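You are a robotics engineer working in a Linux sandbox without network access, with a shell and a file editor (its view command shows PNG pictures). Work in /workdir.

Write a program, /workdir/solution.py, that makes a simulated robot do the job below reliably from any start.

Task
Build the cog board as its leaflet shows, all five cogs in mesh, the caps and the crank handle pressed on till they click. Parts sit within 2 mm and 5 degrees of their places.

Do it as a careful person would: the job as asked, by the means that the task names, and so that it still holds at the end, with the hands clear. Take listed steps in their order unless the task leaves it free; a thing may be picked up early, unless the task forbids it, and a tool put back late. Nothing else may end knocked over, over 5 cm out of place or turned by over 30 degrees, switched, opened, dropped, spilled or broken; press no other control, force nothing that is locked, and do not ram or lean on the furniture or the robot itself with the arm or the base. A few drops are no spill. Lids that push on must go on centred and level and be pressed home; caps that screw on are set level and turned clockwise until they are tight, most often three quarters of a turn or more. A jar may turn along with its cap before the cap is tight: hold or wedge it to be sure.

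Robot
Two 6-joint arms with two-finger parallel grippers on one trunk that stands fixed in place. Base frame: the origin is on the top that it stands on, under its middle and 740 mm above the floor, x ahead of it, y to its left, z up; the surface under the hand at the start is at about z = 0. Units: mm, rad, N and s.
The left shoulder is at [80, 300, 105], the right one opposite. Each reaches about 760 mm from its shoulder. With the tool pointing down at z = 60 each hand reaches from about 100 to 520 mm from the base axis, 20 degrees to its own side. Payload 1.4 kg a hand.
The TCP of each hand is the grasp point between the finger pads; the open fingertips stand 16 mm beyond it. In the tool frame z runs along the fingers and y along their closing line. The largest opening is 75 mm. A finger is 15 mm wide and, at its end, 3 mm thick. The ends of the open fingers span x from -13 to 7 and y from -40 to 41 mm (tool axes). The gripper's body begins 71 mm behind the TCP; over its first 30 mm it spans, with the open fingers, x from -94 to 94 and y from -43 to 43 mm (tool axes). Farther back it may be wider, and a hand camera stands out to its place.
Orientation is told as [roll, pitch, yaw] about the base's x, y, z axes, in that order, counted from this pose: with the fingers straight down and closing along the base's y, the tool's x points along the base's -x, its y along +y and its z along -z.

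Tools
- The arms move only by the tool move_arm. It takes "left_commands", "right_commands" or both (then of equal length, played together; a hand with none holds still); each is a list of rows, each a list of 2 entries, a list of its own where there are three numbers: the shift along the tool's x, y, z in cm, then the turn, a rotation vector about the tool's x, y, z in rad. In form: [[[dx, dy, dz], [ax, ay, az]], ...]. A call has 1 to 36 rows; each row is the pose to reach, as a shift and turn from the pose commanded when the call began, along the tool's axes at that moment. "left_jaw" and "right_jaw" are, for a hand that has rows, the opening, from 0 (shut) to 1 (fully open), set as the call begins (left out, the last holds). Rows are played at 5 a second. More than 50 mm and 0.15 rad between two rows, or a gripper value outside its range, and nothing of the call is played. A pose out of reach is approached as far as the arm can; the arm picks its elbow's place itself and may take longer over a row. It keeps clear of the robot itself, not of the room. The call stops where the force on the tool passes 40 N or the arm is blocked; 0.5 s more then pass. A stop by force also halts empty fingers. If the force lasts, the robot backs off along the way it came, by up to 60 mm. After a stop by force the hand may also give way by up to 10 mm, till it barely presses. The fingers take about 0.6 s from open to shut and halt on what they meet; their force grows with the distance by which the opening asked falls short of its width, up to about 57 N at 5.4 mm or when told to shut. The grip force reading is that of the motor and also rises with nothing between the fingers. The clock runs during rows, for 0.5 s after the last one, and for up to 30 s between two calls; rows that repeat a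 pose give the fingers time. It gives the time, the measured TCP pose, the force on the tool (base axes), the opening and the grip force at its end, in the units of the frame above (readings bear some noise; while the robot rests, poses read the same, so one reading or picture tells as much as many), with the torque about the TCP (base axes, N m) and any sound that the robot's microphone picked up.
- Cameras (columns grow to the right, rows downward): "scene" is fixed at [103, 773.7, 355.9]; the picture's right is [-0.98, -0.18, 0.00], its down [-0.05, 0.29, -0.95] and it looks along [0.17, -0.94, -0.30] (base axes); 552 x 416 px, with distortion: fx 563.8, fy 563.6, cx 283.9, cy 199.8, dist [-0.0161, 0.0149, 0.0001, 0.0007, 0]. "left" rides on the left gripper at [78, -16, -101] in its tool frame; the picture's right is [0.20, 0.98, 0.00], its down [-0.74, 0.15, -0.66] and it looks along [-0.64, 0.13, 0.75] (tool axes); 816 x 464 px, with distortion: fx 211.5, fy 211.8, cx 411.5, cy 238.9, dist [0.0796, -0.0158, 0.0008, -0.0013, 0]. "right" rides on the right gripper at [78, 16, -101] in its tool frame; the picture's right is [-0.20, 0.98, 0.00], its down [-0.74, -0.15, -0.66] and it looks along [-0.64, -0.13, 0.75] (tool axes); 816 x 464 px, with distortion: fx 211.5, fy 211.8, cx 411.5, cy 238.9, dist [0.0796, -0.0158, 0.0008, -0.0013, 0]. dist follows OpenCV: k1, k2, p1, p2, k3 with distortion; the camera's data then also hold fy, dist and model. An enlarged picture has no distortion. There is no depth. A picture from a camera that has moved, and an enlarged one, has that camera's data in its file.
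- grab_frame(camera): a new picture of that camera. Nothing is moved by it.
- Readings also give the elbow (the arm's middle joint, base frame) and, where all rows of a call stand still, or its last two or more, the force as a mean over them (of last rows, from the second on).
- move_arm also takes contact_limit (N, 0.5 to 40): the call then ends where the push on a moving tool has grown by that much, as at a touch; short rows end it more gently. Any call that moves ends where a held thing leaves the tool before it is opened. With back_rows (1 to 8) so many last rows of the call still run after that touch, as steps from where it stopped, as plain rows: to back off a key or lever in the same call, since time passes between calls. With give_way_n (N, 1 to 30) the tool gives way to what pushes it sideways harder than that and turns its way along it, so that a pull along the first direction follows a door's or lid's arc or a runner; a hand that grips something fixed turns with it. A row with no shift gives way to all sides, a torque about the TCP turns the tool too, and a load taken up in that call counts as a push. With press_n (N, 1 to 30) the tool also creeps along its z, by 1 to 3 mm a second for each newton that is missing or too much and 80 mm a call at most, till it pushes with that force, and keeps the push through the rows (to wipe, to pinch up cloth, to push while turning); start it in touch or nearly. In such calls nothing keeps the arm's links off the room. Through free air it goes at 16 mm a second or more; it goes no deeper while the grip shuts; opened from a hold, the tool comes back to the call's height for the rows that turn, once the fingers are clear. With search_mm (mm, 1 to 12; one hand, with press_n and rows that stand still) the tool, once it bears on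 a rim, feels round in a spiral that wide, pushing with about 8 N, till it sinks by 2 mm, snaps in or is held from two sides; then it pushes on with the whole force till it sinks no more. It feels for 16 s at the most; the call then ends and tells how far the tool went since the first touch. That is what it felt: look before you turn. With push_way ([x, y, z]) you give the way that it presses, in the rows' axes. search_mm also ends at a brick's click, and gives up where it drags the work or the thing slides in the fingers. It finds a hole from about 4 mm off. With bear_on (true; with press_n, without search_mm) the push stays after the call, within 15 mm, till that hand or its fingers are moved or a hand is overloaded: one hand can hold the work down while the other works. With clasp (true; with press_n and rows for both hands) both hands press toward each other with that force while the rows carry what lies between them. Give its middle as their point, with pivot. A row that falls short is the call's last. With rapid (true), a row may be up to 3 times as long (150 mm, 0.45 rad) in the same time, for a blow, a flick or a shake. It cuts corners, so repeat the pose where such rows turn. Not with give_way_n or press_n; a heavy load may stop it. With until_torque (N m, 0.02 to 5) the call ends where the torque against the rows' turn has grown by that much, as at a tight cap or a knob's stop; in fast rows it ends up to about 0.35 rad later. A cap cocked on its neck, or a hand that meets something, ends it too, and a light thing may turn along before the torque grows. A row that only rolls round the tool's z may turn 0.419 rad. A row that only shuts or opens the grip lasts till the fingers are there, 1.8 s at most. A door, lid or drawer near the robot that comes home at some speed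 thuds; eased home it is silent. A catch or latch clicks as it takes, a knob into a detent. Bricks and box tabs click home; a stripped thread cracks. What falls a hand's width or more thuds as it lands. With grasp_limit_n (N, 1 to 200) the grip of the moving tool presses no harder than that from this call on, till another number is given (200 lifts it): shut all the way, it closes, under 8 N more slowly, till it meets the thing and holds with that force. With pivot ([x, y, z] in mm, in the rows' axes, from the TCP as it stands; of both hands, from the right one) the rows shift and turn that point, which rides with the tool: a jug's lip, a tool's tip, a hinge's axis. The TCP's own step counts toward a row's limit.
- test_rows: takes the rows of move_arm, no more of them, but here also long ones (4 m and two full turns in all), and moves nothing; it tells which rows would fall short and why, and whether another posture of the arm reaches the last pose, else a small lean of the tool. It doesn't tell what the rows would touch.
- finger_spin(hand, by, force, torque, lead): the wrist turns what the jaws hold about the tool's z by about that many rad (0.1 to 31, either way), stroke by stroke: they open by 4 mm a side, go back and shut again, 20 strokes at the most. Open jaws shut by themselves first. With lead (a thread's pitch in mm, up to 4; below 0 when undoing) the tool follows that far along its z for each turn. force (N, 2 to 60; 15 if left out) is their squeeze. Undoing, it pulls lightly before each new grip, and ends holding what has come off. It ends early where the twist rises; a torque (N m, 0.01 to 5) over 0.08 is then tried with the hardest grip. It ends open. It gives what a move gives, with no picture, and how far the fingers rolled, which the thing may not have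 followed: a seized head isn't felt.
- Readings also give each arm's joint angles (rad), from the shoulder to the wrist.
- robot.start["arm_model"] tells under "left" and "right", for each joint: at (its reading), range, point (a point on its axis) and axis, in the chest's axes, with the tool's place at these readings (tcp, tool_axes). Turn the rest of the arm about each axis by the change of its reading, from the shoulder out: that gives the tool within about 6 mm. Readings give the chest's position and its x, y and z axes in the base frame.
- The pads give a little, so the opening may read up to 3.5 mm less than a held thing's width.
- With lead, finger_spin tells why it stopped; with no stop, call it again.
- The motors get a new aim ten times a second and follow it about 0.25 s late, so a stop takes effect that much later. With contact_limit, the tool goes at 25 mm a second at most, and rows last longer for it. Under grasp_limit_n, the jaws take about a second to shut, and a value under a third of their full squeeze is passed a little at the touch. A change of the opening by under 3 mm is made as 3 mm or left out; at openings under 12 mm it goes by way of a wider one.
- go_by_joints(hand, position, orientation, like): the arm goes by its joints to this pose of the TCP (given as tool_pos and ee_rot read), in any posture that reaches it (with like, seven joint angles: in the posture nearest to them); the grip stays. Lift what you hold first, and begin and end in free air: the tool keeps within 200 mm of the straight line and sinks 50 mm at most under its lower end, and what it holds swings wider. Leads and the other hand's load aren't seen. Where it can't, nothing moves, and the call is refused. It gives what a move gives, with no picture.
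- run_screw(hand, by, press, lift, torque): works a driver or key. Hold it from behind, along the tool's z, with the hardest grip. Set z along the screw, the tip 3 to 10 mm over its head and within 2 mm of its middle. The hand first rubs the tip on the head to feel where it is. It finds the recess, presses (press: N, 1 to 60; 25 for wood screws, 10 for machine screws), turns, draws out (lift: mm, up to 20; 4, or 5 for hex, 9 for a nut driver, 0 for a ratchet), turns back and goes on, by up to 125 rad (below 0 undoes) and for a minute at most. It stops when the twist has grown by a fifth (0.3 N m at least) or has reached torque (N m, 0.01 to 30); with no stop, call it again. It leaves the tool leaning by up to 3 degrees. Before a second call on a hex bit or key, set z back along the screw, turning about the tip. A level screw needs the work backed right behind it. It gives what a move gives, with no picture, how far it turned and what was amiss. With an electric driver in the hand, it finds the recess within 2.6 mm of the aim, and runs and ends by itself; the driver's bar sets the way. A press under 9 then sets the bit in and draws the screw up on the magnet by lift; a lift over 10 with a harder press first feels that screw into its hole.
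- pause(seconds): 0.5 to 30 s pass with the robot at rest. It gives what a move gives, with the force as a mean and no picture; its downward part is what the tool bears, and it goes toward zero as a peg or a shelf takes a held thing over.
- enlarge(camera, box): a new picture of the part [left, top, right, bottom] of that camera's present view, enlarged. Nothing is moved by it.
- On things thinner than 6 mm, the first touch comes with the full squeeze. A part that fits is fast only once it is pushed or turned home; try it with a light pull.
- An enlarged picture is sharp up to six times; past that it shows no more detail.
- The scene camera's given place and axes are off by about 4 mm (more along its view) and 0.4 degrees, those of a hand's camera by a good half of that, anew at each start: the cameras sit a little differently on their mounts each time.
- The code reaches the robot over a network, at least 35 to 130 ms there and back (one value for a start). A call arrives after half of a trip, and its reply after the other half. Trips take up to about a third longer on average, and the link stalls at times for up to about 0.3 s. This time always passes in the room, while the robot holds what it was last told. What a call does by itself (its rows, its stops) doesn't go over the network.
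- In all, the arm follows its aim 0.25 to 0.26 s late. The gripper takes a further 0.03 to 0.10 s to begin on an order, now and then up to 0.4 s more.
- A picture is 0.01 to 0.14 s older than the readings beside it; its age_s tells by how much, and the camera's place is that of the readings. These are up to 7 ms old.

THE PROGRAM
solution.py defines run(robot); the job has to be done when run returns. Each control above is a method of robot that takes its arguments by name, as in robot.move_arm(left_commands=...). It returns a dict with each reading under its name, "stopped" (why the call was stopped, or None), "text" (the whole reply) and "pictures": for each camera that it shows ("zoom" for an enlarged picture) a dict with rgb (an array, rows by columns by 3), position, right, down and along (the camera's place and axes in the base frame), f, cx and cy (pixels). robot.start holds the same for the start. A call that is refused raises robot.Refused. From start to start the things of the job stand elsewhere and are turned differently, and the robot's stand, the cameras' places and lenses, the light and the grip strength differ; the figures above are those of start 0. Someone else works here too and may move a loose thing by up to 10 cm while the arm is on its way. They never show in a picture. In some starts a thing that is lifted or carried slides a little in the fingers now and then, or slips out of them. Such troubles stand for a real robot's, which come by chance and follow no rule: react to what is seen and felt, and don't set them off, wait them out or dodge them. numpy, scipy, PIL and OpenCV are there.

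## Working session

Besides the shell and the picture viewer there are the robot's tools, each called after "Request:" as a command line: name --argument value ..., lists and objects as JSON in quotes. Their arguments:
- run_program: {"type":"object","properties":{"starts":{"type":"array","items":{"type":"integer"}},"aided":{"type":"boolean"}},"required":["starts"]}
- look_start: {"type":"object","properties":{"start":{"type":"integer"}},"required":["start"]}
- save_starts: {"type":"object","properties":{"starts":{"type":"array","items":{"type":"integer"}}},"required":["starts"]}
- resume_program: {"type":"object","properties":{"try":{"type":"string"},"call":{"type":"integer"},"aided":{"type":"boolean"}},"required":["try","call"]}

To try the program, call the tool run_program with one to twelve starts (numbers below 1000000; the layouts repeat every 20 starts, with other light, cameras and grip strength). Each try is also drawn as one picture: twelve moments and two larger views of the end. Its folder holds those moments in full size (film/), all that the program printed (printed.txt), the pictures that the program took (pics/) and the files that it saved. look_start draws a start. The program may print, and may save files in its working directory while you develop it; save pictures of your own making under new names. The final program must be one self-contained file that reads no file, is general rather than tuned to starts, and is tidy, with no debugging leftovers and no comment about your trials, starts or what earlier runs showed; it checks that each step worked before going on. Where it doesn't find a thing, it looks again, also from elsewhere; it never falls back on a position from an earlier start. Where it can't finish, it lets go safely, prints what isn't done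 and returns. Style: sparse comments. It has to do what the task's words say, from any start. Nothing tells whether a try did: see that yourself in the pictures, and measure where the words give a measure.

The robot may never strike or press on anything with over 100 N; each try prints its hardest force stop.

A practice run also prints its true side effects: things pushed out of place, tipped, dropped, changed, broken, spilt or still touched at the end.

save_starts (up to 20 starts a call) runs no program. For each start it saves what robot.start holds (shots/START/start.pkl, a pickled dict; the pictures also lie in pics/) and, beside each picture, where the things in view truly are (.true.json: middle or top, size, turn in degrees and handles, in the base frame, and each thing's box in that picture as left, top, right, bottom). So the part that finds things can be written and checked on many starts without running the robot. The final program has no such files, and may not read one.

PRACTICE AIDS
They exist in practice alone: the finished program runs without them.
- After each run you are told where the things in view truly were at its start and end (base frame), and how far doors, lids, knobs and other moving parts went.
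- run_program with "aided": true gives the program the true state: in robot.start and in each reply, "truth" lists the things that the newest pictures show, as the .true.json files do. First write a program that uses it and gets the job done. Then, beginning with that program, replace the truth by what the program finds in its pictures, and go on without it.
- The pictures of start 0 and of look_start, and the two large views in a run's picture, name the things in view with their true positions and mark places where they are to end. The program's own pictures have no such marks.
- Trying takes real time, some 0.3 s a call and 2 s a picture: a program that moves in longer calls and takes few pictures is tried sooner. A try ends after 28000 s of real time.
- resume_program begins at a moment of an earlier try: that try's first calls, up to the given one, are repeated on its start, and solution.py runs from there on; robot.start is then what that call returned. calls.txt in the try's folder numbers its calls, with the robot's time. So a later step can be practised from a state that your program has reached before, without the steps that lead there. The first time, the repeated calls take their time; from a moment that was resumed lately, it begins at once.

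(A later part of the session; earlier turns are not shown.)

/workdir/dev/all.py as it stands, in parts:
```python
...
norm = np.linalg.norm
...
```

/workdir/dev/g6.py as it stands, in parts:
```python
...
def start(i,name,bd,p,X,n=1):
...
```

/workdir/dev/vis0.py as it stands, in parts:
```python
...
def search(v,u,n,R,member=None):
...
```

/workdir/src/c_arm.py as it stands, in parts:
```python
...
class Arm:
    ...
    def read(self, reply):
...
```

Request:
run_program --starts '[10,15,9,11]'

```text
start 10: the program ran to its end; ended at 447 s after 377 calls; force stops 0; side effects: none; picture: runs/016_start10/film.png
truly, at the start (base frame, mm): cog board middle [290.0, 20.0, 29.0], turned -90.0 degrees; red cog middle [275.0, 300.0, 17.0], turned 142.0 degrees; yellow cog middle [138.0, -244.0, 13.0], turned 91.0 degrees; blue cog middle [405.0, 295.0, 17.0], turned 68.0 degrees; orange cog middle [355.0, -265.0, 17.0], turned -6.0 degrees; white peg cap middle [250.0, 387.0, 13.0], turned -90.0 degrees; white peg cap middle [310.0, 387.0, 13.0], turned -90.0 degrees; white peg cap middle [370.0, 387.0, 13.0], turned -90.0 degrees; white peg cap middle [355.0, -355.0, 13.0], turned -90.0 degrees; white peg cap middle [438.0, -260.0, 13.0], turned -90.0 degrees; purple crank handle middle [438.0, -350.0, 27.0], turned -90.0 degrees; small cog tray middle [350.0, -305.0, 6.0], turned -90.0 degrees; big cog tray middle [340.0, 325.0, 6.0], turned -90.0 degrees; cog board leaflet middle [588.0, 153.0, 133.0], turned -91.0 degrees
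truly, at the end (base frame, mm): cog board middle [290.0, 20.0, 29.0], turned -90.0 degrees; red cog middle [281.0, 111.0, 34.0], turned -89.0 degrees; yellow cog middle [309.0, 57.0, 34.0], turned 105.0 degrees; blue cog middle [282.0, 9.0, 34.0], turned 22.0 degrees; green cog middle [314.0, -43.0, 34.0], turned 171.0 degrees; orange cog middle [286.0, -91.0, 34.0], turned 42.0 degrees; white peg cap middle [281.0, 111.0, 57.0], turned -161.0 degrees; white peg cap middle [310.0, 57.0, 57.0], turned -152.0 degrees; white peg cap middle [282.0, 9.0, 57.0], turned -160.0 degrees; white peg cap middle [286.0, -92.0, 57.0], turned -33.0 degrees; white peg cap middle [314.0, -43.0, 57.0], turned -41.0 degrees; purple crank handle middle [281.0, 84.0, 56.0], turned -13.0 degrees; big cog tray middle [340.0, 325.0, 6.0], turned -90.0 degrees; small cog tray middle [350.0, -305.0, 6.0], turned -90.0 degrees; cog board leaflet middle [588.0, 153.0, 133.0], turned -91.0 degrees
The cog board is built.
calls 377 cpu 23

start 15: the program ran to its end; ended at 446 s after 370 calls; force stops 0; side effects: none; picture: runs/016_start15/film.png
truly, at the start (base frame, mm): cog board middle [290.0, 20.0, 29.0], turned -90.0 degrees; red cog middle [275.0, 300.0, 17.0], turned 142.0 degrees; yellow cog middle [282.0, -335.0, 17.0], turned 86.0 degrees; blue cog middle [405.0, 295.0, 17.0], turned 68.0 degrees; green cog middle [156.0, -264.0, 13.0], turned 86.0 degrees; orange cog middle [365.0, -237.0, 17.0], turned -5.0 degrees; white peg cap middle [250.0, 387.0, 13.0], turned -90.0 degrees; white peg cap middle [310.0, 387.0, 13.0], turned -90.0 degrees; white peg cap middle [370.0, 387.0, 13.0], turned -90.0 degrees; white peg cap middle [367.0, -327.0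, 13.0], turned -89.0 degrees; white peg cap middle [448.0, -230.0, 13.0], turned -89.0 degrees; purple crank handle middle [450.0, -320.0, 27.0], turned -89.0 degrees; small cog tray middle [361.0, -277.0, 6.0], turned -89.0 degrees; big cog tray middle [340.0, 325.0, 6.0], turned -90.0 degrees; cog board leaflet middle [588.0, 125.0, 133.0], turned -91.0 degrees
truly, at the end (base frame, mm): cog board middle [290.0, 20.0, 29.0], turned -90.0 degrees; red cog middle [281.0, 110.0, 34.0], turned -89.0 degrees; yellow cog middle [310.0, 57.0, 34.0], turned -164.0 degrees; blue cog middle [282.0, 9.0, 34.0], turned 21.0 degrees; green cog middle [314.0, -43.0, 34.0], turned -112.0 degrees; orange cog middle [286.0, -92.0, 34.0], turned 38.0 degrees; white peg cap middle [281.0, 111.0, 57.0], turned -164.0 degrees; white peg cap middle [310.0, 57.0, 57.0], turned -149.0 degrees; white peg cap middle [282.0, 9.0, 57.0], turned -160.0 degrees; white peg cap middle [286.0, -92.0, 57.0], turned -51.0 degrees; white peg cap middle [314.0, -43.0, 57.0], turned -39.0 degrees; purple crank handle middle [281.0, 84.0, 56.0], turned -9.0 degrees; big cog tray middle [340.0, 325.0, 6.0], turned -90.0 degrees; small cog tray middle [361.0, -277.0, 6.0], turned -89.0 degrees
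The cog board is built.
calls 370 cpu 21

start 9: the program ran to its end; ended at 438 s after 358 calls; force stops 0; side effects: none; picture: runs/016_start9/film.png
truly, at the start (base frame, mm): cog board middle [290.0, -30.0, 29.0], turned -90.0 degrees; red cog middle [275.0, 250.0, 17.0], turned 142.0 degrees; yellow cog middle [155.0, -332.0, 13.0], turned 143.0 degrees; blue cog middle [405.0, 245.0, 17.0], turned 68.0 degrees; green cog middle [270.0, -376.0, 17.0], turned -81.0 degrees; orange cog middle [357.0, -298.0, 17.0], turned -7.0 degrees; white peg cap middle [250.0, 337.0, 13.0], turned -90.0 degrees; white peg cap middle [310.0, 337.0, 13.0], turned -90.0 degrees; white peg cap middle [370.0, 337.0, 13.0], turned -90.0 degrees; white peg cap middle [355.0, -388.0, 13.0], turned -91.0 degrees; white peg cap middle [440.0, -295.0, 13.0], turned -91.0 degrees; purple crank handle middle [438.0, -385.0, 27.0], turned -91.0 degrees; big cog tray middle [340.0, 275.0, 6.0], turned -90.0 degrees; small cog tray middle [351.0, -338.0, 6.0], turned -91.0 degrees; cog board leaflet middle [605.0, 135.0, 133.0], turned -90.0 degrees
truly, at the end (base frame, mm): cog board middle [290.0, -30.0, 29.0], turned -90.0 degrees; red cog middle [281.0, 61.0, 34.0], turned -92.0 degrees; yellow cog middle [310.0, 7.0, 34.0], turned -27.0 degrees; blue cog middle [282.0, -41.0, 34.0], turned 20.0 degrees; green cog middle [314.0, -93.0, 34.0], turned 29.0 degrees; orange cog middle [287.0, -142.0, 34.0], turned 40.0 degrees; white peg cap middle [282.0, -41.0, 57.0], turned -160.0 degrees; white peg cap middle [310.0, 7.0, 57.0], turned -151.0 degrees; white peg cap middle [281.0, 61.0, 57.0], turned -140.0 degrees; white peg cap middle [286.0,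 -142.0, 57.0], turned -40.0 degrees; purple crank handle middle [279.0, 34.0, 56.0], turned -14.0 degrees; small cog tray middle [351.0, -338.0, 6.0], turned -91.0 degrees; big cog tray middle [340.0, 275.0, 6.0], turned -90.0 degrees
The cog board is built.
calls 358 cpu 21

start 11: the program ran to its end; ended at 492 s after 435 calls; force stops 0; side effects: none; picture: runs/016_start11/film.png
truly, at the start (base frame, mm): cog board middle [290.0, -30.0, 29.0], turned -90.0 degrees; red cog middle [275.0, 250.0, 17.0], turned 142.0 degrees; yellow cog middle [162.0, -350.0, 13.0], turned 109.0 degrees; blue cog middle [405.0, 245.0, 17.0], turned 68.0 degrees; green cog middle [280.0, -296.0, 17.0], turned -127.0 degrees; orange cog middle [376.0, -293.0, 17.0], turned -12.0 degrees; white peg cap middle [250.0, 337.0, 13.0], turned -90.0 degrees; white peg cap middle [310.0, 337.0, 13.0], turned -90.0 degrees; white peg cap middle [370.0, 337.0, 13.0], turned -90.0 degrees; white peg cap middle [367.0, -382.0, 13.0], turned -96.0 degrees; white peg cap middle [459.0, -296.0, 13.0], turned -96.0 degrees; purple crank handle middle [450.0, -386.0, 27.0], turned -96.0 degrees; big cog tray middle [340.0, 275.0, 6.0], turned -90.0 degrees; small cog tray middle [367.0, -332.0, 6.0], turned -96.0 degrees; cog board leaflet middle [597.0, 79.0, 133.0], turned -91.0 degrees
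truly, at the end (base frame, mm): cog board middle [290.0, -30.0, 29.0], turned -90.0 degrees; red cog middle [281.0, 61.0, 34.0], turned -90.0 degrees; yellow cog middle [310.0, 8.0, 34.0], turned 106.0 degrees; blue cog middle [282.0, -41.0, 34.0], turned 21.0 degrees; green cog middle [314.0, -93.0, 34.0], turned -150.0 degrees; orange cog middle [286.0, -141.0, 34.0], turned 10.0 degrees; white peg cap middle [310.0, 7.0, 57.0], turned -172.0 degrees; white peg cap middle [282.0, -41.0, 57.0], turned -161.0 degrees; white peg cap middle [281.0, 61.0, 57.0], turned -139.0 degrees; white peg cap middle [286.0, -142.0, 57.0], turned -99.0 degrees; white peg cap middle [314.0, -93.0, 57.0], turned -56.0 degrees; purple crank handle middle [280.0, 34.0, 56.0], turned -16.0 degrees; small cog tray middle [367.0, -332.0, 6.0], turned -96.0 degrees; big cog tray middle [340.0, 275.0, 6.0], turned -90.0 degrees
the cap is not between the fingers
The cog board is built.
calls 435 cpu 23
```

```bash
cd /workdir && cat > dev/dig.py <<'EOF'
import sys,glob,re,numpy as np
for pat in sys.argv[1:]:
  for d in sorted(glob.glob('/workdir/runs/%s*'%pat),key=lambda d:(d.split('/')[-1][:3],int(re.search(r'start(\d+)',d).group(1)))):
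    try: L=open(d+'/log.txt').read().splitlines()
    except Exception as e: print(d,'no log'); continue
    snaps=[l.split()[3] for l in L if ' press ' in l and 'snap' in l]
    num=lambda s:np.array([float(x) for x in re.findall(r'-?\d+\.?\d*',s)])
    eng=[]
    for i,l in enumerate(L):
        if '] settled' in l:
            peg=num(l.split('peg')[1]); e=[x for x in L[i:i+7] if '] engaged' in x]
            if e: v=num(e[0].split('engaged')[1]); eng.append('%.1f'%np.hypot(*(v[:2]-peg)))
    routes=[l.split('route ')[1].split('[')[0].split() for l in L if '] route' in l]
    print(d.split('/')[-1],'snap',','.join(snaps),'| eng',','.join(eng),'| maxcost %.1f'%max([float(r[-4]) for r in routes]+[0]),'spots',sum('] spot' in l for l in L),'| minq %.2f'%min([float(re.search(r' (\d\.\d\d) \[',l).group(1)) for l in L if '] load' in l]+[1]))
    for l in L:
        big=False
        if '] load' in l:
            v=num(l.split('surprise')[1].split('[')[1]); big=np.linalg.norm(v[:3])>2.5 or np.linalg.norm(v[3:6])>4
        if 'SETBACK' in l or ('REPLY' in l and "None ['heard: snap']" not in l) or big: print('    ',l[:210])
EOF
python3 dev/dig.py 016 014_start12 013_start16 013_start19; grep "route yel\|route gre\|spot" runs/016_*/log.txt | cut -c1-120
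```

```text
016_start9 snap 13,13,13,13,16,25 | eng 1.4,0.8,1.4,0.3,0.7,1.7,0.2,0.7,0.4,1.0,0.4 | maxcost 3.4 spots 0 | minq 0.79
016_start10 snap 16,10,13,13,13,19 | eng 1.0,0.8,0.7,0.9,0.9,0.2,0.6,0.8,0.9,1.0,0.6 | maxcost 5.5 spots 1 | minq 0.80
016_start11 snap 13,10,13,13,16,22 | eng 0.5,0.7,0.4,0.4,0.6,0.5,0.4,0.5,0.4,0.5,0.2 | maxcost 4.8 spots 0 | minq 0.86
     [369 410s] SETBACK the cap is not between the fingers
016_start15 snap 13,13,13,16,13,19 | eng 1.5,0.3,1.0,0.5,0.8,0.4,0.4,0.5,0.6,0.8,1.0 | maxcost 3.0 spots 0 | minq 0.92
014_start12 snap 13,13,13,13,16,16 | eng 1.0,1.3,0.5,1.4,1.2,0.8,1.3,1.0,1.1,0.5,1.0 | maxcost 2.6 spots 0 | minq 0.91
013_start16 snap 13,13,13,13,13,19 | eng 0.2,1.0,1.1,1.2,1.1,0.7,0.9,1.1,0.5,1.3,0.5 | maxcost 2.2 spots 0 | minq 0.92
     [311 377s] SETBACK the cap is not between the fingers
013_start19 snap 13,13,13,13,16,19 | eng 0.6,0.7,0.8,1.5,0.6,1.4,0.3,0.3,0.5,0.8,0.2,0.9 | maxcost 2.5 spots 0 | minq 0.25
     [87 130s] SETBACK the yellow cog does not go down its peg
     [94 140s] load yellow cog 0.97 [225] surprise 2.8 [-0.72 -0.03  0.08 -0.43 -7.2  12.45] [0.05 0.08 0.27]
     [172 234s] load orange cog 0.33 [297] surprise 2.7 [-1.04  0.1   0.12  0.    0.63  4.19] [0.09 0.11 0.38]
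     [172 234s] load orange cog 0.96 [301] surprise 2.3 [ 2.73  0.29 -0.19  0.03  1.23 10.95] [0.04 0.05 0.18]
runs/016_start10/log.txt:[87 98s] route yellow cog 5.5 right 0 -0.35 [ 137.57 -242.63    2.  ]
runs/016_start10/log.txt:[101 114s] spot [ 130. -100.    2.]
runs/016_start10/log.txt:[108 127s] route yellow cog 1.6 left 285 0.15 [ 130.49 -100.85    0.2 ]
runs/016_start10/log.txt:[165 192s] route green cog 1.7 right 0 0.15 [ 253.44 -288.23    2.  ]
runs/016_start11/log.txt:[125 106s] route yellow cog 4.8 right 315 -0.35 [ 162.07 -350.15    2.  ]
runs/016_start11/log.txt:[195 196s] route green cog 1.5 right 0 0.00 [ 282.32 -296.46    2.  ]
runs/016_start15/log.txt:[68 89s] route yellow cog 1.9 right 345 0.30 [ 287.64 -338.21    2.  ]
runs/016_start15/log.txt:[138 164s] route green cog 3.0 right 345 -0.20 [ 158.12 -263.73    2.  ]
runs/016_start9/log.txt:[70 89s] route yellow cog 3.4 right 315 0.00 [ 156.33 -331.97    2.  ]
runs/016_start9/log.txt:[136 170s] route green cog 1.5 right 345 0.15 [ 271.72 -376.54    2.  ]
```

Request:
run_program --starts '[0,1,2,3,4,5,6,7]'

```text
start 0: the program ran to its end; ended at 462 s after 410 calls; force stops 0; side effects: none; picture: runs/017_start0/film.png
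truly, at the start (base frame, mm): cog board middle [290.0, -130.0, 29.0], turned -90.0 degrees; red cog middle [275.0, 150.0, 17.0], turned 142.0 degrees; yellow cog middle [255.0, -380.0, 17.0], turned -154.0 degrees; blue cog middle [405.0, 145.0, 17.0], turned 68.0 degrees; green cog middle [99.0, -438.0, 13.0], turned -166.0 degrees; orange cog middle [345.0, -390.0, 17.0], turned -6.0 degrees; white peg cap middle [250.0, 237.0, 13.0], turned -90.0 degrees; white peg cap middle [310.0, 237.0, 13.0], turned -90.0 degrees; white peg cap middle [370.0, 237.0, 13.0], turned -90.0 degrees; white peg cap middle [345.0, -480.0, 13.0], turned -90.0 degrees; white peg cap middle [428.0, -385.0, 13.0], turned -90.0 degrees; purple crank handle middle [428.0, -475.0, 27.0], turned -90.0 degrees; big cog tray middle [340.0, 175.0, 6.0], turned -90.0 degrees; small cog tray middle [340.0, -430.0, 6.0], turned -90.0 degrees; cog board leaflet middle [598.0, -23.0, 133.0], turned -90.0 degrees
truly, at the end (base frame, mm): cog board middle [290.0, -130.0, 29.0], turned -90.0 degrees; red cog middle [281.0, -39.0, 34.0], turned -90.0 degrees; yellow cog middle [309.0, -93.0, 34.0], turned -29.0 degrees; blue cog middle [282.0, -141.0, 34.0], turned 46.0 degrees; green cog middle [314.0, -193.0, 34.0], turned 29.0 degrees; orange cog middle [285.0, -242.0, 34.0], turned 11.0 degrees; white peg cap middle [281.0, -39.0, 57.0], turned -130.0 degrees; white peg cap middle [310.0, -93.0, 57.0], turned -132.0 degrees; white peg cap middle [282.0, -141.0, 57.0], turned -139.0 degrees; white peg cap middle [286.0, -242.0, 57.0], turned -50.0 degrees; white peg cap middle [314.0, -193.0, 57.0], turned -68.0 degrees; purple crank handle middle [281.0, -66.0, 56.0], turned 70.0 degrees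; small cog tray middle [340.0, -430.0, 6.0], turned -90.0 degrees; big cog tray middle [340.0, 175.0, 6.0], turned -90.0 degrees
The cog board is built.
calls 410 cpu 21

start 1: the program ran to its end; ended at 470 s after 367 calls; force stops 0; side effects: none; picture: runs/017_start1/film.png
truly, at the start (base frame, mm): cog board middle [240.0, 20.0, 29.0], turned -90.0 degrees; red cog middle [225.0, 300.0, 17.0], turned 142.0 degrees; yellow cog middle [205.0, -265.0, 17.0], turned -146.0 degrees; blue cog middle [355.0, 295.0, 17.0], turned 68.0 degrees; green cog middle [222.0, -353.0, 17.0], turned -72.0 degrees; orange cog middle [296.0, -263.0, 17.0], turned 2.0 degrees; white peg cap middle [200.0, 387.0, 13.0], turned -90.0 degrees; white peg cap middle [260.0, 387.0, 13.0], turned -90.0 degrees; white peg cap middle [320.0, 387.0, 13.0], turned -90.0 degrees; white peg cap middle [308.0, -352.0, 13.0], turned -82.0 degrees; white peg cap middle [377.0, -247.0, 13.0], turned -82.0 degrees; purple crank handle middle [389.0, -336.0, 27.0], turned -82.0 degrees; small cog tray middle [296.0, -303.0, 6.0], turned -82.0 degrees; big cog tray middle [290.0, 325.0, 6.0], turned -90.0 degrees; cog board leaflet middle [552.0, 176.0, 133.0], turned -88.0 degrees
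truly, at the end (base frame, mm): cog board middle [240.0, 20.0, 29.0], turned -90.0 degrees; red cog middle [231.0, 111.0, 34.0], turned -91.0 degrees; yellow cog middle [260.0, 58.0, 34.0], turned -28.0 degrees; blue cog middle [232.0, 9.0, 34.0], turned 21.0 degrees; green cog middle [264.0, -44.0, 34.0], turned 66.0 degrees; orange cog middle [236.0, -92.0, 34.0], turned 40.0 degrees; white peg cap middle [232.0, 9.0, 57.0], turned -170.0 degrees; white peg cap middle [260.0, 57.0, 57.0], turned -169.0 degrees; white peg cap middle [231.0, 111.0, 57.0], turned -149.0 degrees; white peg cap middle [236.0, -92.0, 57.0], turned -24.0 degrees; white peg cap middle [264.0, -43.0, 57.0], turned -34.0 degrees; purple crank handle middle [230.0, 84.0, 56.0], turned 0.0 degrees; big cog tray middle [290.0, 325.0, 6.0], turned -90.0 degrees; small cog tray middle [296.0, -303.0, 6.0], turned -82.0 degrees; cog board leaflet middle [552.0, 176.0, 133.0], turned -88.0 degrees
the cap over the blue cog missed its pin
The cog board is built.
calls 367 cpu 20

start 2: the program ran to its end; ended at 484 s after 371 calls; force stops 0; side effects: none; picture: runs/017_start2/film.png
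truly, at the start (base frame, mm): cog board middle [290.0, -130.0, 29.0], turned -90.0 degrees; red cog middle [275.0, 150.0, 17.0], turned 142.0 degrees; yellow cog middle [259.0, -473.0, 17.0], turned 162.0 degrees; blue cog middle [405.0, 145.0, 17.0], turned 68.0 degrees; green cog middle [149.0, -405.0, 13.0], turned 4.0 degrees; orange cog middle [353.0, -406.0, 17.0], turned -1.0 degrees; white peg cap middle [250.0, 237.0, 13.0], turned -90.0 degrees; white peg cap middle [310.0, 237.0, 13.0], turned -90.0 degrees; white peg cap middle [370.0, 237.0, 13.0], turned -90.0 degrees; white peg cap middle [360.0, -496.0, 13.0], turned -85.0 degrees; white peg cap middle [435.0, -395.0, 13.0], turned -85.0 degrees; purple crank handle middle [443.0, -484.0, 27.0], turned -85.0 degrees; big cog tray middle [340.0, 175.0, 6.0], turned -90.0 degrees; small cog tray middle [351.0, -447.0, 6.0], turned -85.0 degrees; cog board leaflet middle [595.0, 16.0, 133.0], turned -93.0 degrees
truly, at the end (base frame, mm): cog board middle [290.0, -130.0, 29.0], turned -90.0 degrees; red cog middle [281.0, -39.0, 34.0], turned -90.0 degrees; yellow cog middle [310.0, -93.0, 34.0], turned -31.0 degrees; blue cog middle [282.0, -141.0, 34.0], turned 25.0 degrees; green cog middle [314.0, -193.0, 34.0], turned 24.0 degrees; orange cog middle [287.0, -242.0, 34.0], turned 15.0 degrees; white peg cap middle [281.0, -39.0, 57.0], turned -132.0 degrees; white peg cap middle [310.0, -93.0, 57.0], turned -131.0 degrees; white peg cap middle [282.0, -141.0, 57.0], turned -139.0 degrees; white peg cap middle [286.0, -241.0, 57.0], turned -45.0 degrees; white peg cap middle [314.0, -193.0, 57.0], turned 25.0 degrees; purple crank handle middle [281.0, -66.0, 56.0], turned 93.0 degrees;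 small cog tray middle [351.0, -447.0, 6.0], turned -85.0 degrees; big cog tray middle [340.0, 175.0, 6.0], turned -90.0 degrees
truly, parts that move: posting box door turns from 0 (shut) to 110 (open) degrees: 0 at the start, 0 to 0 on the way, 0 at the end
the green cog does not go down its peg
The cog board is built.
calls 371 cpu 21

start 3: the program ran to its end; ended at 484 s after 388 calls; force stops 0; side effects: none; picture: runs/017_start3/film.png
truly, at the start (base frame, mm): cog board middle [290.0, 120.0, 29.0], turned -90.0 degrees; red cog middle [275.0, 400.0, 17.0], turned 142.0 degrees; yellow cog middle [254.0, -150.0, 17.0], turned -151.0 degrees; blue cog middle [405.0, 395.0, 17.0], turned 68.0 degrees; green cog middle [274.0, -258.0, 17.0], turned -155.0 degrees; orange cog middle [344.0, -155.0, 17.0], turned -3.0 degrees; white peg cap middle [250.0, 487.0, 13.0], turned -90.0 degrees; white peg cap middle [310.0, 487.0, 13.0], turned -90.0 degrees; white peg cap middle [370.0, 487.0, 13.0], turned -90.0 degrees; white peg cap middle [348.0, -245.0, 13.0], turned -87.0 degrees; white peg cap middle [427.0, -146.0, 13.0], turned -87.0 degrees; purple crank handle middle [431.0, -236.0, 27.0], turned -87.0 degrees; small cog tray middle [341.0, -195.0, 6.0], turned -87.0 degrees; big cog tray middle [340.0, 425.0, 6.0], turned -90.0 degrees; cog board leaflet middle [598.0, 232.0, 133.0], turned -90.0 degrees
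truly, at the end (base frame, mm): cog board middle [290.0, 120.0, 29.0], turned -90.0 degrees; red cog middle [281.0, 211.0, 34.0], turned -90.0 degrees; yellow cog middle [310.0, 157.0, 34.0], turned -163.0 degrees; blue cog middle [282.0, 108.0, 34.0], turned 20.0 degrees; green cog middle [314.0, 57.0, 34.0], turned -78.0 degrees; orange cog middle [286.0, 8.0, 34.0], turned 70.0 degrees; white peg cap middle [281.0, 211.0, 57.0], turned -159.0 degrees; white peg cap middle [310.0, 157.0, 57.0], turned -148.0 degrees; white peg cap middle [282.0, 109.0, 57.0], turned -159.0 degrees; white peg cap middle [286.0, 8.0, 57.0], turned -18.0 degrees; white peg cap middle [314.0, 57.0, 57.0], turned -28.0 degrees; purple crank handle middle [281.0, 184.0, 56.0], turned 5.0 degrees; big cog tray middle [340.0, 425.0, 6.0], turned -90.0 degrees; small cog tray middle [341.0, -195.0, 6.0], turned -87.0 degrees; cog board leaflet middle [598.0, 232.0, 133.0], turned -90.0 degrees
the orange cog is not between the fingers
The cog board is built.
calls 388 cpu 25

start 4: the program ran to its end; ended at 449 s after 356 calls; force stops 0; side effects: none; picture: runs/017_start4/film.png
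truly, at the start (base frame, mm): cog board middle [290.0, -230.0, 29.0], turned -90.0 degrees; red cog middle [275.0, 50.0, 17.0], turned 142.0 degrees; yellow cog middle [276.0, -598.0, 17.0], turned 129.0 degrees; blue cog middle [405.0, 45.0, 17.0], turned 68.0 degrees; green cog middle [109.0, -505.0, 13.0], turned 62.0 degrees; orange cog middle [353.0, -494.0, 17.0], turned 4.0 degrees; white peg cap middle [250.0, 137.0, 13.0], turned -90.0 degrees; white peg cap middle [310.0, 137.0, 13.0], turned -90.0 degrees; white peg cap middle [370.0, 137.0, 13.0], turned -90.0 degrees; white peg cap middle [368.0, -583.0, 13.0], turned -80.0 degrees; white peg cap middle [434.0, -476.0, 13.0], turned -80.0 degrees; purple crank handle middle [449.0, -564.0, 27.0], turned -80.0 degrees; small cog tray middle [355.0, -535.0, 6.0], turned -80.0 degrees; big cog tray middle [340.0, 75.0, 6.0], turned -90.0 degrees
truly, at the end (base frame, mm): cog board middle [290.0, -230.0, 29.0], turned -90.0 degrees; red cog middle [281.0, -139.0, 34.0], turned -91.0 degrees; yellow cog middle [310.0, -193.0, 34.0], turned -74.0 degrees; blue cog middle [281.0, -242.0, 34.0], turned 46.0 degrees; green cog middle [313.0, -293.0, 34.0], turned 102.0 degrees; orange cog middle [286.0, -342.0, 34.0], turned 72.0 degrees; white peg cap middle [282.0, -241.0, 57.0], turned -140.0 degrees; white peg cap middle [310.0, -193.0, 57.0], turned -128.0 degrees; white peg cap middle [281.0, -139.0, 57.0], turned -127.0 degrees; white peg cap middle [286.0, -342.0, 57.0], turned -63.0 degrees; white peg cap middle [314.0, -293.0, 57.0], turned 31.0 degrees; purple crank handle middle [280.0, -166.0, 56.0], turned 2.0 degrees; small cog tray middle [355.0, -535.0, 6.0], turned -80.0 degrees; big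 cog tray middle [340.0, 75.0, 6.0], turned -90.0 degrees
the right arm fell short of its aim
The cog board is built.
calls 356 cpu 21

start 5: the program ran to its end; ended at 504 s after 393 calls; force stops 0; side effects: none; picture: runs/017_start5/film.png
truly, at the start (base frame, mm): cog board middle [290.0, -130.0, 29.0], turned -90.0 degrees; red cog middle [275.0, 150.0, 17.0], turned 142.0 degrees; yellow cog middle [118.0, -423.0, 13.0], turned 165.0 degrees; blue cog middle [405.0, 145.0, 17.0], turned 68.0 degrees; green cog middle [184.0, -518.0, 13.0], turned -26.0 degrees; orange cog middle [360.0, -409.0, 17.0], turned -9.0 degrees; white peg cap middle [250.0, 237.0, 13.0], turned -90.0 degrees; white peg cap middle [310.0, 237.0, 13.0], turned -90.0 degrees; white peg cap middle [370.0, 237.0, 13.0], turned -90.0 degrees; white peg cap middle [356.0, -499.0, 13.0], turned -93.0 degrees; white peg cap middle [443.0, -408.0, 13.0], turned -93.0 degrees; purple crank handle middle [439.0, -498.0, 27.0], turned -93.0 degrees; big cog tray middle [340.0, 175.0, 6.0], turned -90.0 degrees; small cog tray middle [353.0, -449.0, 6.0], turned -93.0 degrees; cog board leaflet middle [588.0, -14.0, 133.0], turned -90.0 degrees
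truly, at the end (base frame, mm): cog board middle [290.0, -130.0, 29.0], turned -90.0 degrees; red cog middle [281.0, -38.0, 34.0], turned -90.0 degrees; yellow cog middle [310.0, -93.0, 34.0], turned -74.0 degrees; blue cog middle [281.0, -142.0, 34.0], turned 47.0 degrees; green cog middle [314.0, -193.0, 34.0], turned -6.0 degrees; orange cog middle [286.0, -241.0, 34.0], turned 71.0 degrees; white peg cap middle [281.0, -39.0, 57.0], turned -130.0 degrees; white peg cap middle [310.0, -93.0, 57.0], turned -130.0 degrees; white peg cap middle [282.0, -141.0, 57.0], turned -140.0 degrees; white peg cap middle [286.0, -242.0, 57.0], turned -22.0 degrees; white peg cap middle [314.0, -193.0, 57.0], turned 17.0 degrees; purple crank handle middle [281.0, -65.0, 56.0], turned 69.0 degrees; small cog tray middle [353.0, -449.0, 6.0], turned -93.0 degrees; big cog tray middle [340.0, 175.0, 6.0], turned -90.0 degrees
the orange cog is not where it was
The cog board is built.
calls 393 cpu 28

start 6: the program ran to its end; ended at 450 s after 375 calls; force stops 0; side effects: none; picture: runs/017_start6/film.png
truly, at the start (base frame, mm): cog board middle [290.0, -30.0, 29.0], turned -90.0 degrees; red cog middle [275.0, 250.0, 17.0], turned 142.0 degrees; yellow cog middle [261.0, -284.0, 17.0], turned -150.0 degrees; blue cog middle [405.0, 245.0, 17.0], turned 68.0 degrees; green cog middle [169.0, -355.0, 13.0], turned 138.0 degrees; orange cog middle [351.0, -288.0, 17.0], turned -2.0 degrees; white peg cap middle [250.0, 337.0, 13.0], turned -90.0 degrees; white peg cap middle [310.0, 337.0, 13.0], turned -90.0 degrees; white peg cap middle [370.0, 337.0, 13.0], turned -90.0 degrees; white peg cap middle [358.0, -378.0, 13.0], turned -86.0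 degrees; white peg cap middle [434.0, -277.0, 13.0], turned -86.0 degrees; purple crank handle middle [440.0, -367.0, 27.0], turned -86.0 degrees; big cog tray middle [340.0, 275.0, 6.0], turned -90.0 degrees; small cog tray middle [349.0, -328.0, 6.0], turned -86.0 degrees; cog board leaflet middle [600.0, 78.0, 133.0], turned -88.0 degrees
truly, at the end (base frame, mm): cog board middle [290.0, -30.0, 29.0], turned -90.0 degrees; red cog middle [281.0, 60.0, 34.0], turned -90.0 degrees; yellow cog middle [310.0, 7.0, 34.0], turned -28.0 degrees; blue cog middle [282.0, -41.0, 34.0], turned 21.0 degrees; green cog middle [314.0, -93.0, 34.0], turned 174.0 degrees; orange cog middle [286.0, -142.0, 34.0], turned 40.0 degrees; white peg cap middle [310.0, 7.0, 57.0], turned -153.0 degrees; white peg cap middle [281.0, 61.0, 57.0], turned -150.0 degrees; white peg cap middle [282.0, -41.0, 57.0], turned -150.0 degrees; white peg cap middle [314.0, -93.0, 57.0], turned -45.0 degrees; purple crank handle middle [281.0, 34.0, 56.0], turned -5.0 degrees; small cog tray middle [349.0, -328.0, 6.0], turned -86.0 degrees; big cog tray middle [340.0, 275.0, 6.0], turned -90.0 degrees
The cog board is built.
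calls 375 cpu 22

start 7: the program ran to its end; ended at 442 s after 360 calls; force stops 0; side effects: none; picture: runs/017_start7/film.png
truly, at the start (base frame, mm): cog board middle [290.0, -130.0, 29.0], turned -90.0 degrees; red cog middle [275.0, 150.0, 17.0], turned 142.0 degrees; yellow cog middle [127.0, -482.0, 13.0], turned 49.0 degrees; blue cog middle [405.0, 145.0, 17.0], turned 68.0 degrees; green cog middle [275.0, -488.0, 17.0], turned -81.0 degrees; orange cog middle [362.0, -410.0, 17.0], turned -7.0 degrees; white peg cap middle [250.0, 237.0, 13.0], turned -90.0 degrees; white peg cap middle [310.0, 237.0, 13.0], turned -90.0 degrees; white peg cap middle [370.0, 237.0, 13.0], turned -90.0 degrees; white peg cap middle [360.0, -500.0, 13.0], turned -91.0 degrees; white peg cap middle [445.0, -406.0, 13.0], turned -91.0 degrees; purple crank handle middle [443.0, -496.0, 27.0], turned -91.0 degrees; big cog tray middle [340.0, 175.0, 6.0], turned -90.0 degrees; small cog tray middle [356.0, -450.0, 6.0], turned -91.0 degrees; cog board leaflet middle [603.0, 17.0, 133.0], turned -88.0 degrees
truly, at the end (base frame, mm): cog board middle [290.0, -130.0, 29.0], turned -90.0 degrees; red cog middle [281.0, -40.0, 34.0], turned -90.0 degrees; yellow cog middle [310.0, -93.0, 34.0], turned -120.0 degrees; blue cog middle [281.0, -141.0, 34.0], turned 22.0 degrees; green cog middle [314.0, -193.0, 34.0], turned -79.0 degrees; orange cog middle [286.0, -242.0, 34.0], turned 12.0 degrees; white peg cap middle [310.0, -93.0, 57.0], turned -147.0 degrees; white peg cap middle [282.0, -141.0, 57.0], turned -139.0 degrees; white peg cap middle [281.0, -39.0, 57.0], turned -132.0 degrees; white peg cap middle [286.0, -242.0, 57.0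], turned -49.0 degrees; white peg cap middle [314.0, -193.0, 57.0], turned 20.0 degrees; purple crank handle middle [281.0, -66.0, 56.0], turned 72.0 degrees; small cog tray middle [356.0, -450.0, 6.0], turned -91.0 degrees; big cog tray middle [340.0, 175.0, 6.0], turned -90.0 degrees
The cog board is built.
calls 360 cpu 20
```

```bash
cd /workdir && python3 dev/dig.py 017 2>&1 | head -150; wc -l src/*.py
```

```text
017_start0 snap 13,13,13,13,13,25 | eng 0.4,0.6,0.6,1.1,0.2,0.2,0.9,0.4,0.2,0.6,0.5 | maxcost 2.9 spots 0 | minq 0.42
     [86 120s] load yellow cog 0.42 [206] surprise 3.7 [ 0.72 -1.29 -0.02  0.09  0.28 -5.69] [0.08 0.12 0.39]
     [86 120s] load yellow cog 0.95 [215] surprise 2.4 [  2.04  -0.6    0.43   0.07  -0.63 -11.64] [0.05 0.08 0.25]
017_start1 snap 13,13,13,13,16,16 | eng 0.8,0.7,1.0,0.9,0.2,1.2,1.9,1.1,0.4,0.3,0.3,0.6 | maxcost 2.4 spots 0 | minq 0.82
     [167 219s] load orange cog 0.96 [263] surprise 4.3 [-1.78 -0.13 -0.46  0.5  -0.12  6.65] [0.04 0.05 0.18]
     [167 219s] load orange cog 0.97 [259] surprise 1.9 [-1.81 -0.13 -0.42  0.57 -0.17  6.68] [0.04 0.05 0.18]
     [266 341s] SETBACK the cap over the blue cog missed its pin
017_start2 snap 13,10,13,13,16,22 | eng 1.0,0.8,0.7,0.9,0.8,0.5,0.5,0.1,0.3,0.2,0.5,0.5 | maxcost 2.6 spots 0 | minq 0.19
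     [78 112s] load yellow cog 0.97 [203] surprise 4.8 [-0.9  -0.22  0.45  0.01  0.08  8.07] [0.05 0.08 0.26]
     [78 112s] load yellow cog 0.98 [203] surprise 1.6 [-0.92 -0.26  0.57  0.09  0.37  8.21] [0.05 0.08 0.26]
     [156 215s] SETBACK the green cog does not go down its peg
     [163 227s] load green cog 0.97 [267] surprise 2.5 [-1.25  0.06 -0.31 -0.45 -4.2  11.37] [0.04 0.06 0.2 ]
     [191 258s] load orange cog 0.98 [309] surprise 2.3 [  2.62   0.07  -0.58  -0.43   0.75 -10.14] [0.04 0.05 0.16]
017_start3 snap 16,13,13,13,13,19 | eng 0.9,0.7,0.6,0.9,1.0,1.0,0.3,0.6,0.2,0.1,0.6 | maxcost 2.2 spots 1 | minq 0.89
     [175 212s] SETBACK the orange cog is not between the fingers
017_start4 snap 13,13,13,13,13,22 | eng 0.2,0.5,1.0,0.4,1.4,0.5,0.6,0.4,0.3,0.8,0.3 | maxcost 2.5 spots 0 | minq 0.90
     [199 253s] load cap 0.92 [67] surprise 2.1 [-2.14 -1.03 -1.27 -0.03  0.11  0.05] [0.11 0.09 0.48]
     [271 344s] SETBACK the right arm fell short of its aim
017_start5 snap 13,13,13,13,16,19 | eng 0.7,1.2,0.8,0.6,0.6,0.3,0.3,0.5,0.5,0.6,0.5 | maxcost 2.6 spots 0 | minq 0.30
     [142 186s] load green cog 0.30 [230] surprise 2.9 [-1.28  0.19  0.29  0.05 -0.15  4.29] [0.11 0.14 0.41]
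     [142 186s] load green cog 0.98 [241] surprise 3.5 [ 2.03 -0.28 -0.35  1.18 -0.01 11.8 ] [0.05 0.06 0.19]
     [161 206s] SETBACK the orange cog is not where it was
017_start6 snap 13,13,13,13,13,22 | eng 1.0,0.6,0.1,0.7,1.3,0.7,0.1,1.3,0.5,0.6,0.2 | maxcost 2.4 spots 0 | minq 0.89
017_start7 snap 13,13,13,13,13,16 | eng 1.9,0.6,1.0,0.8,0.7,0.3,0.5,0.4,0.3,0.6,0.5 | maxcost 2.6 spots 0 | minq 0.85
  123 src/a_geom.py
  455 src/b_vision.py
  326 src/c_arm.py
  272 src/d_eyes.py
  517 src/e_job.py
   46 src/z_debug.py
 1739 total
```

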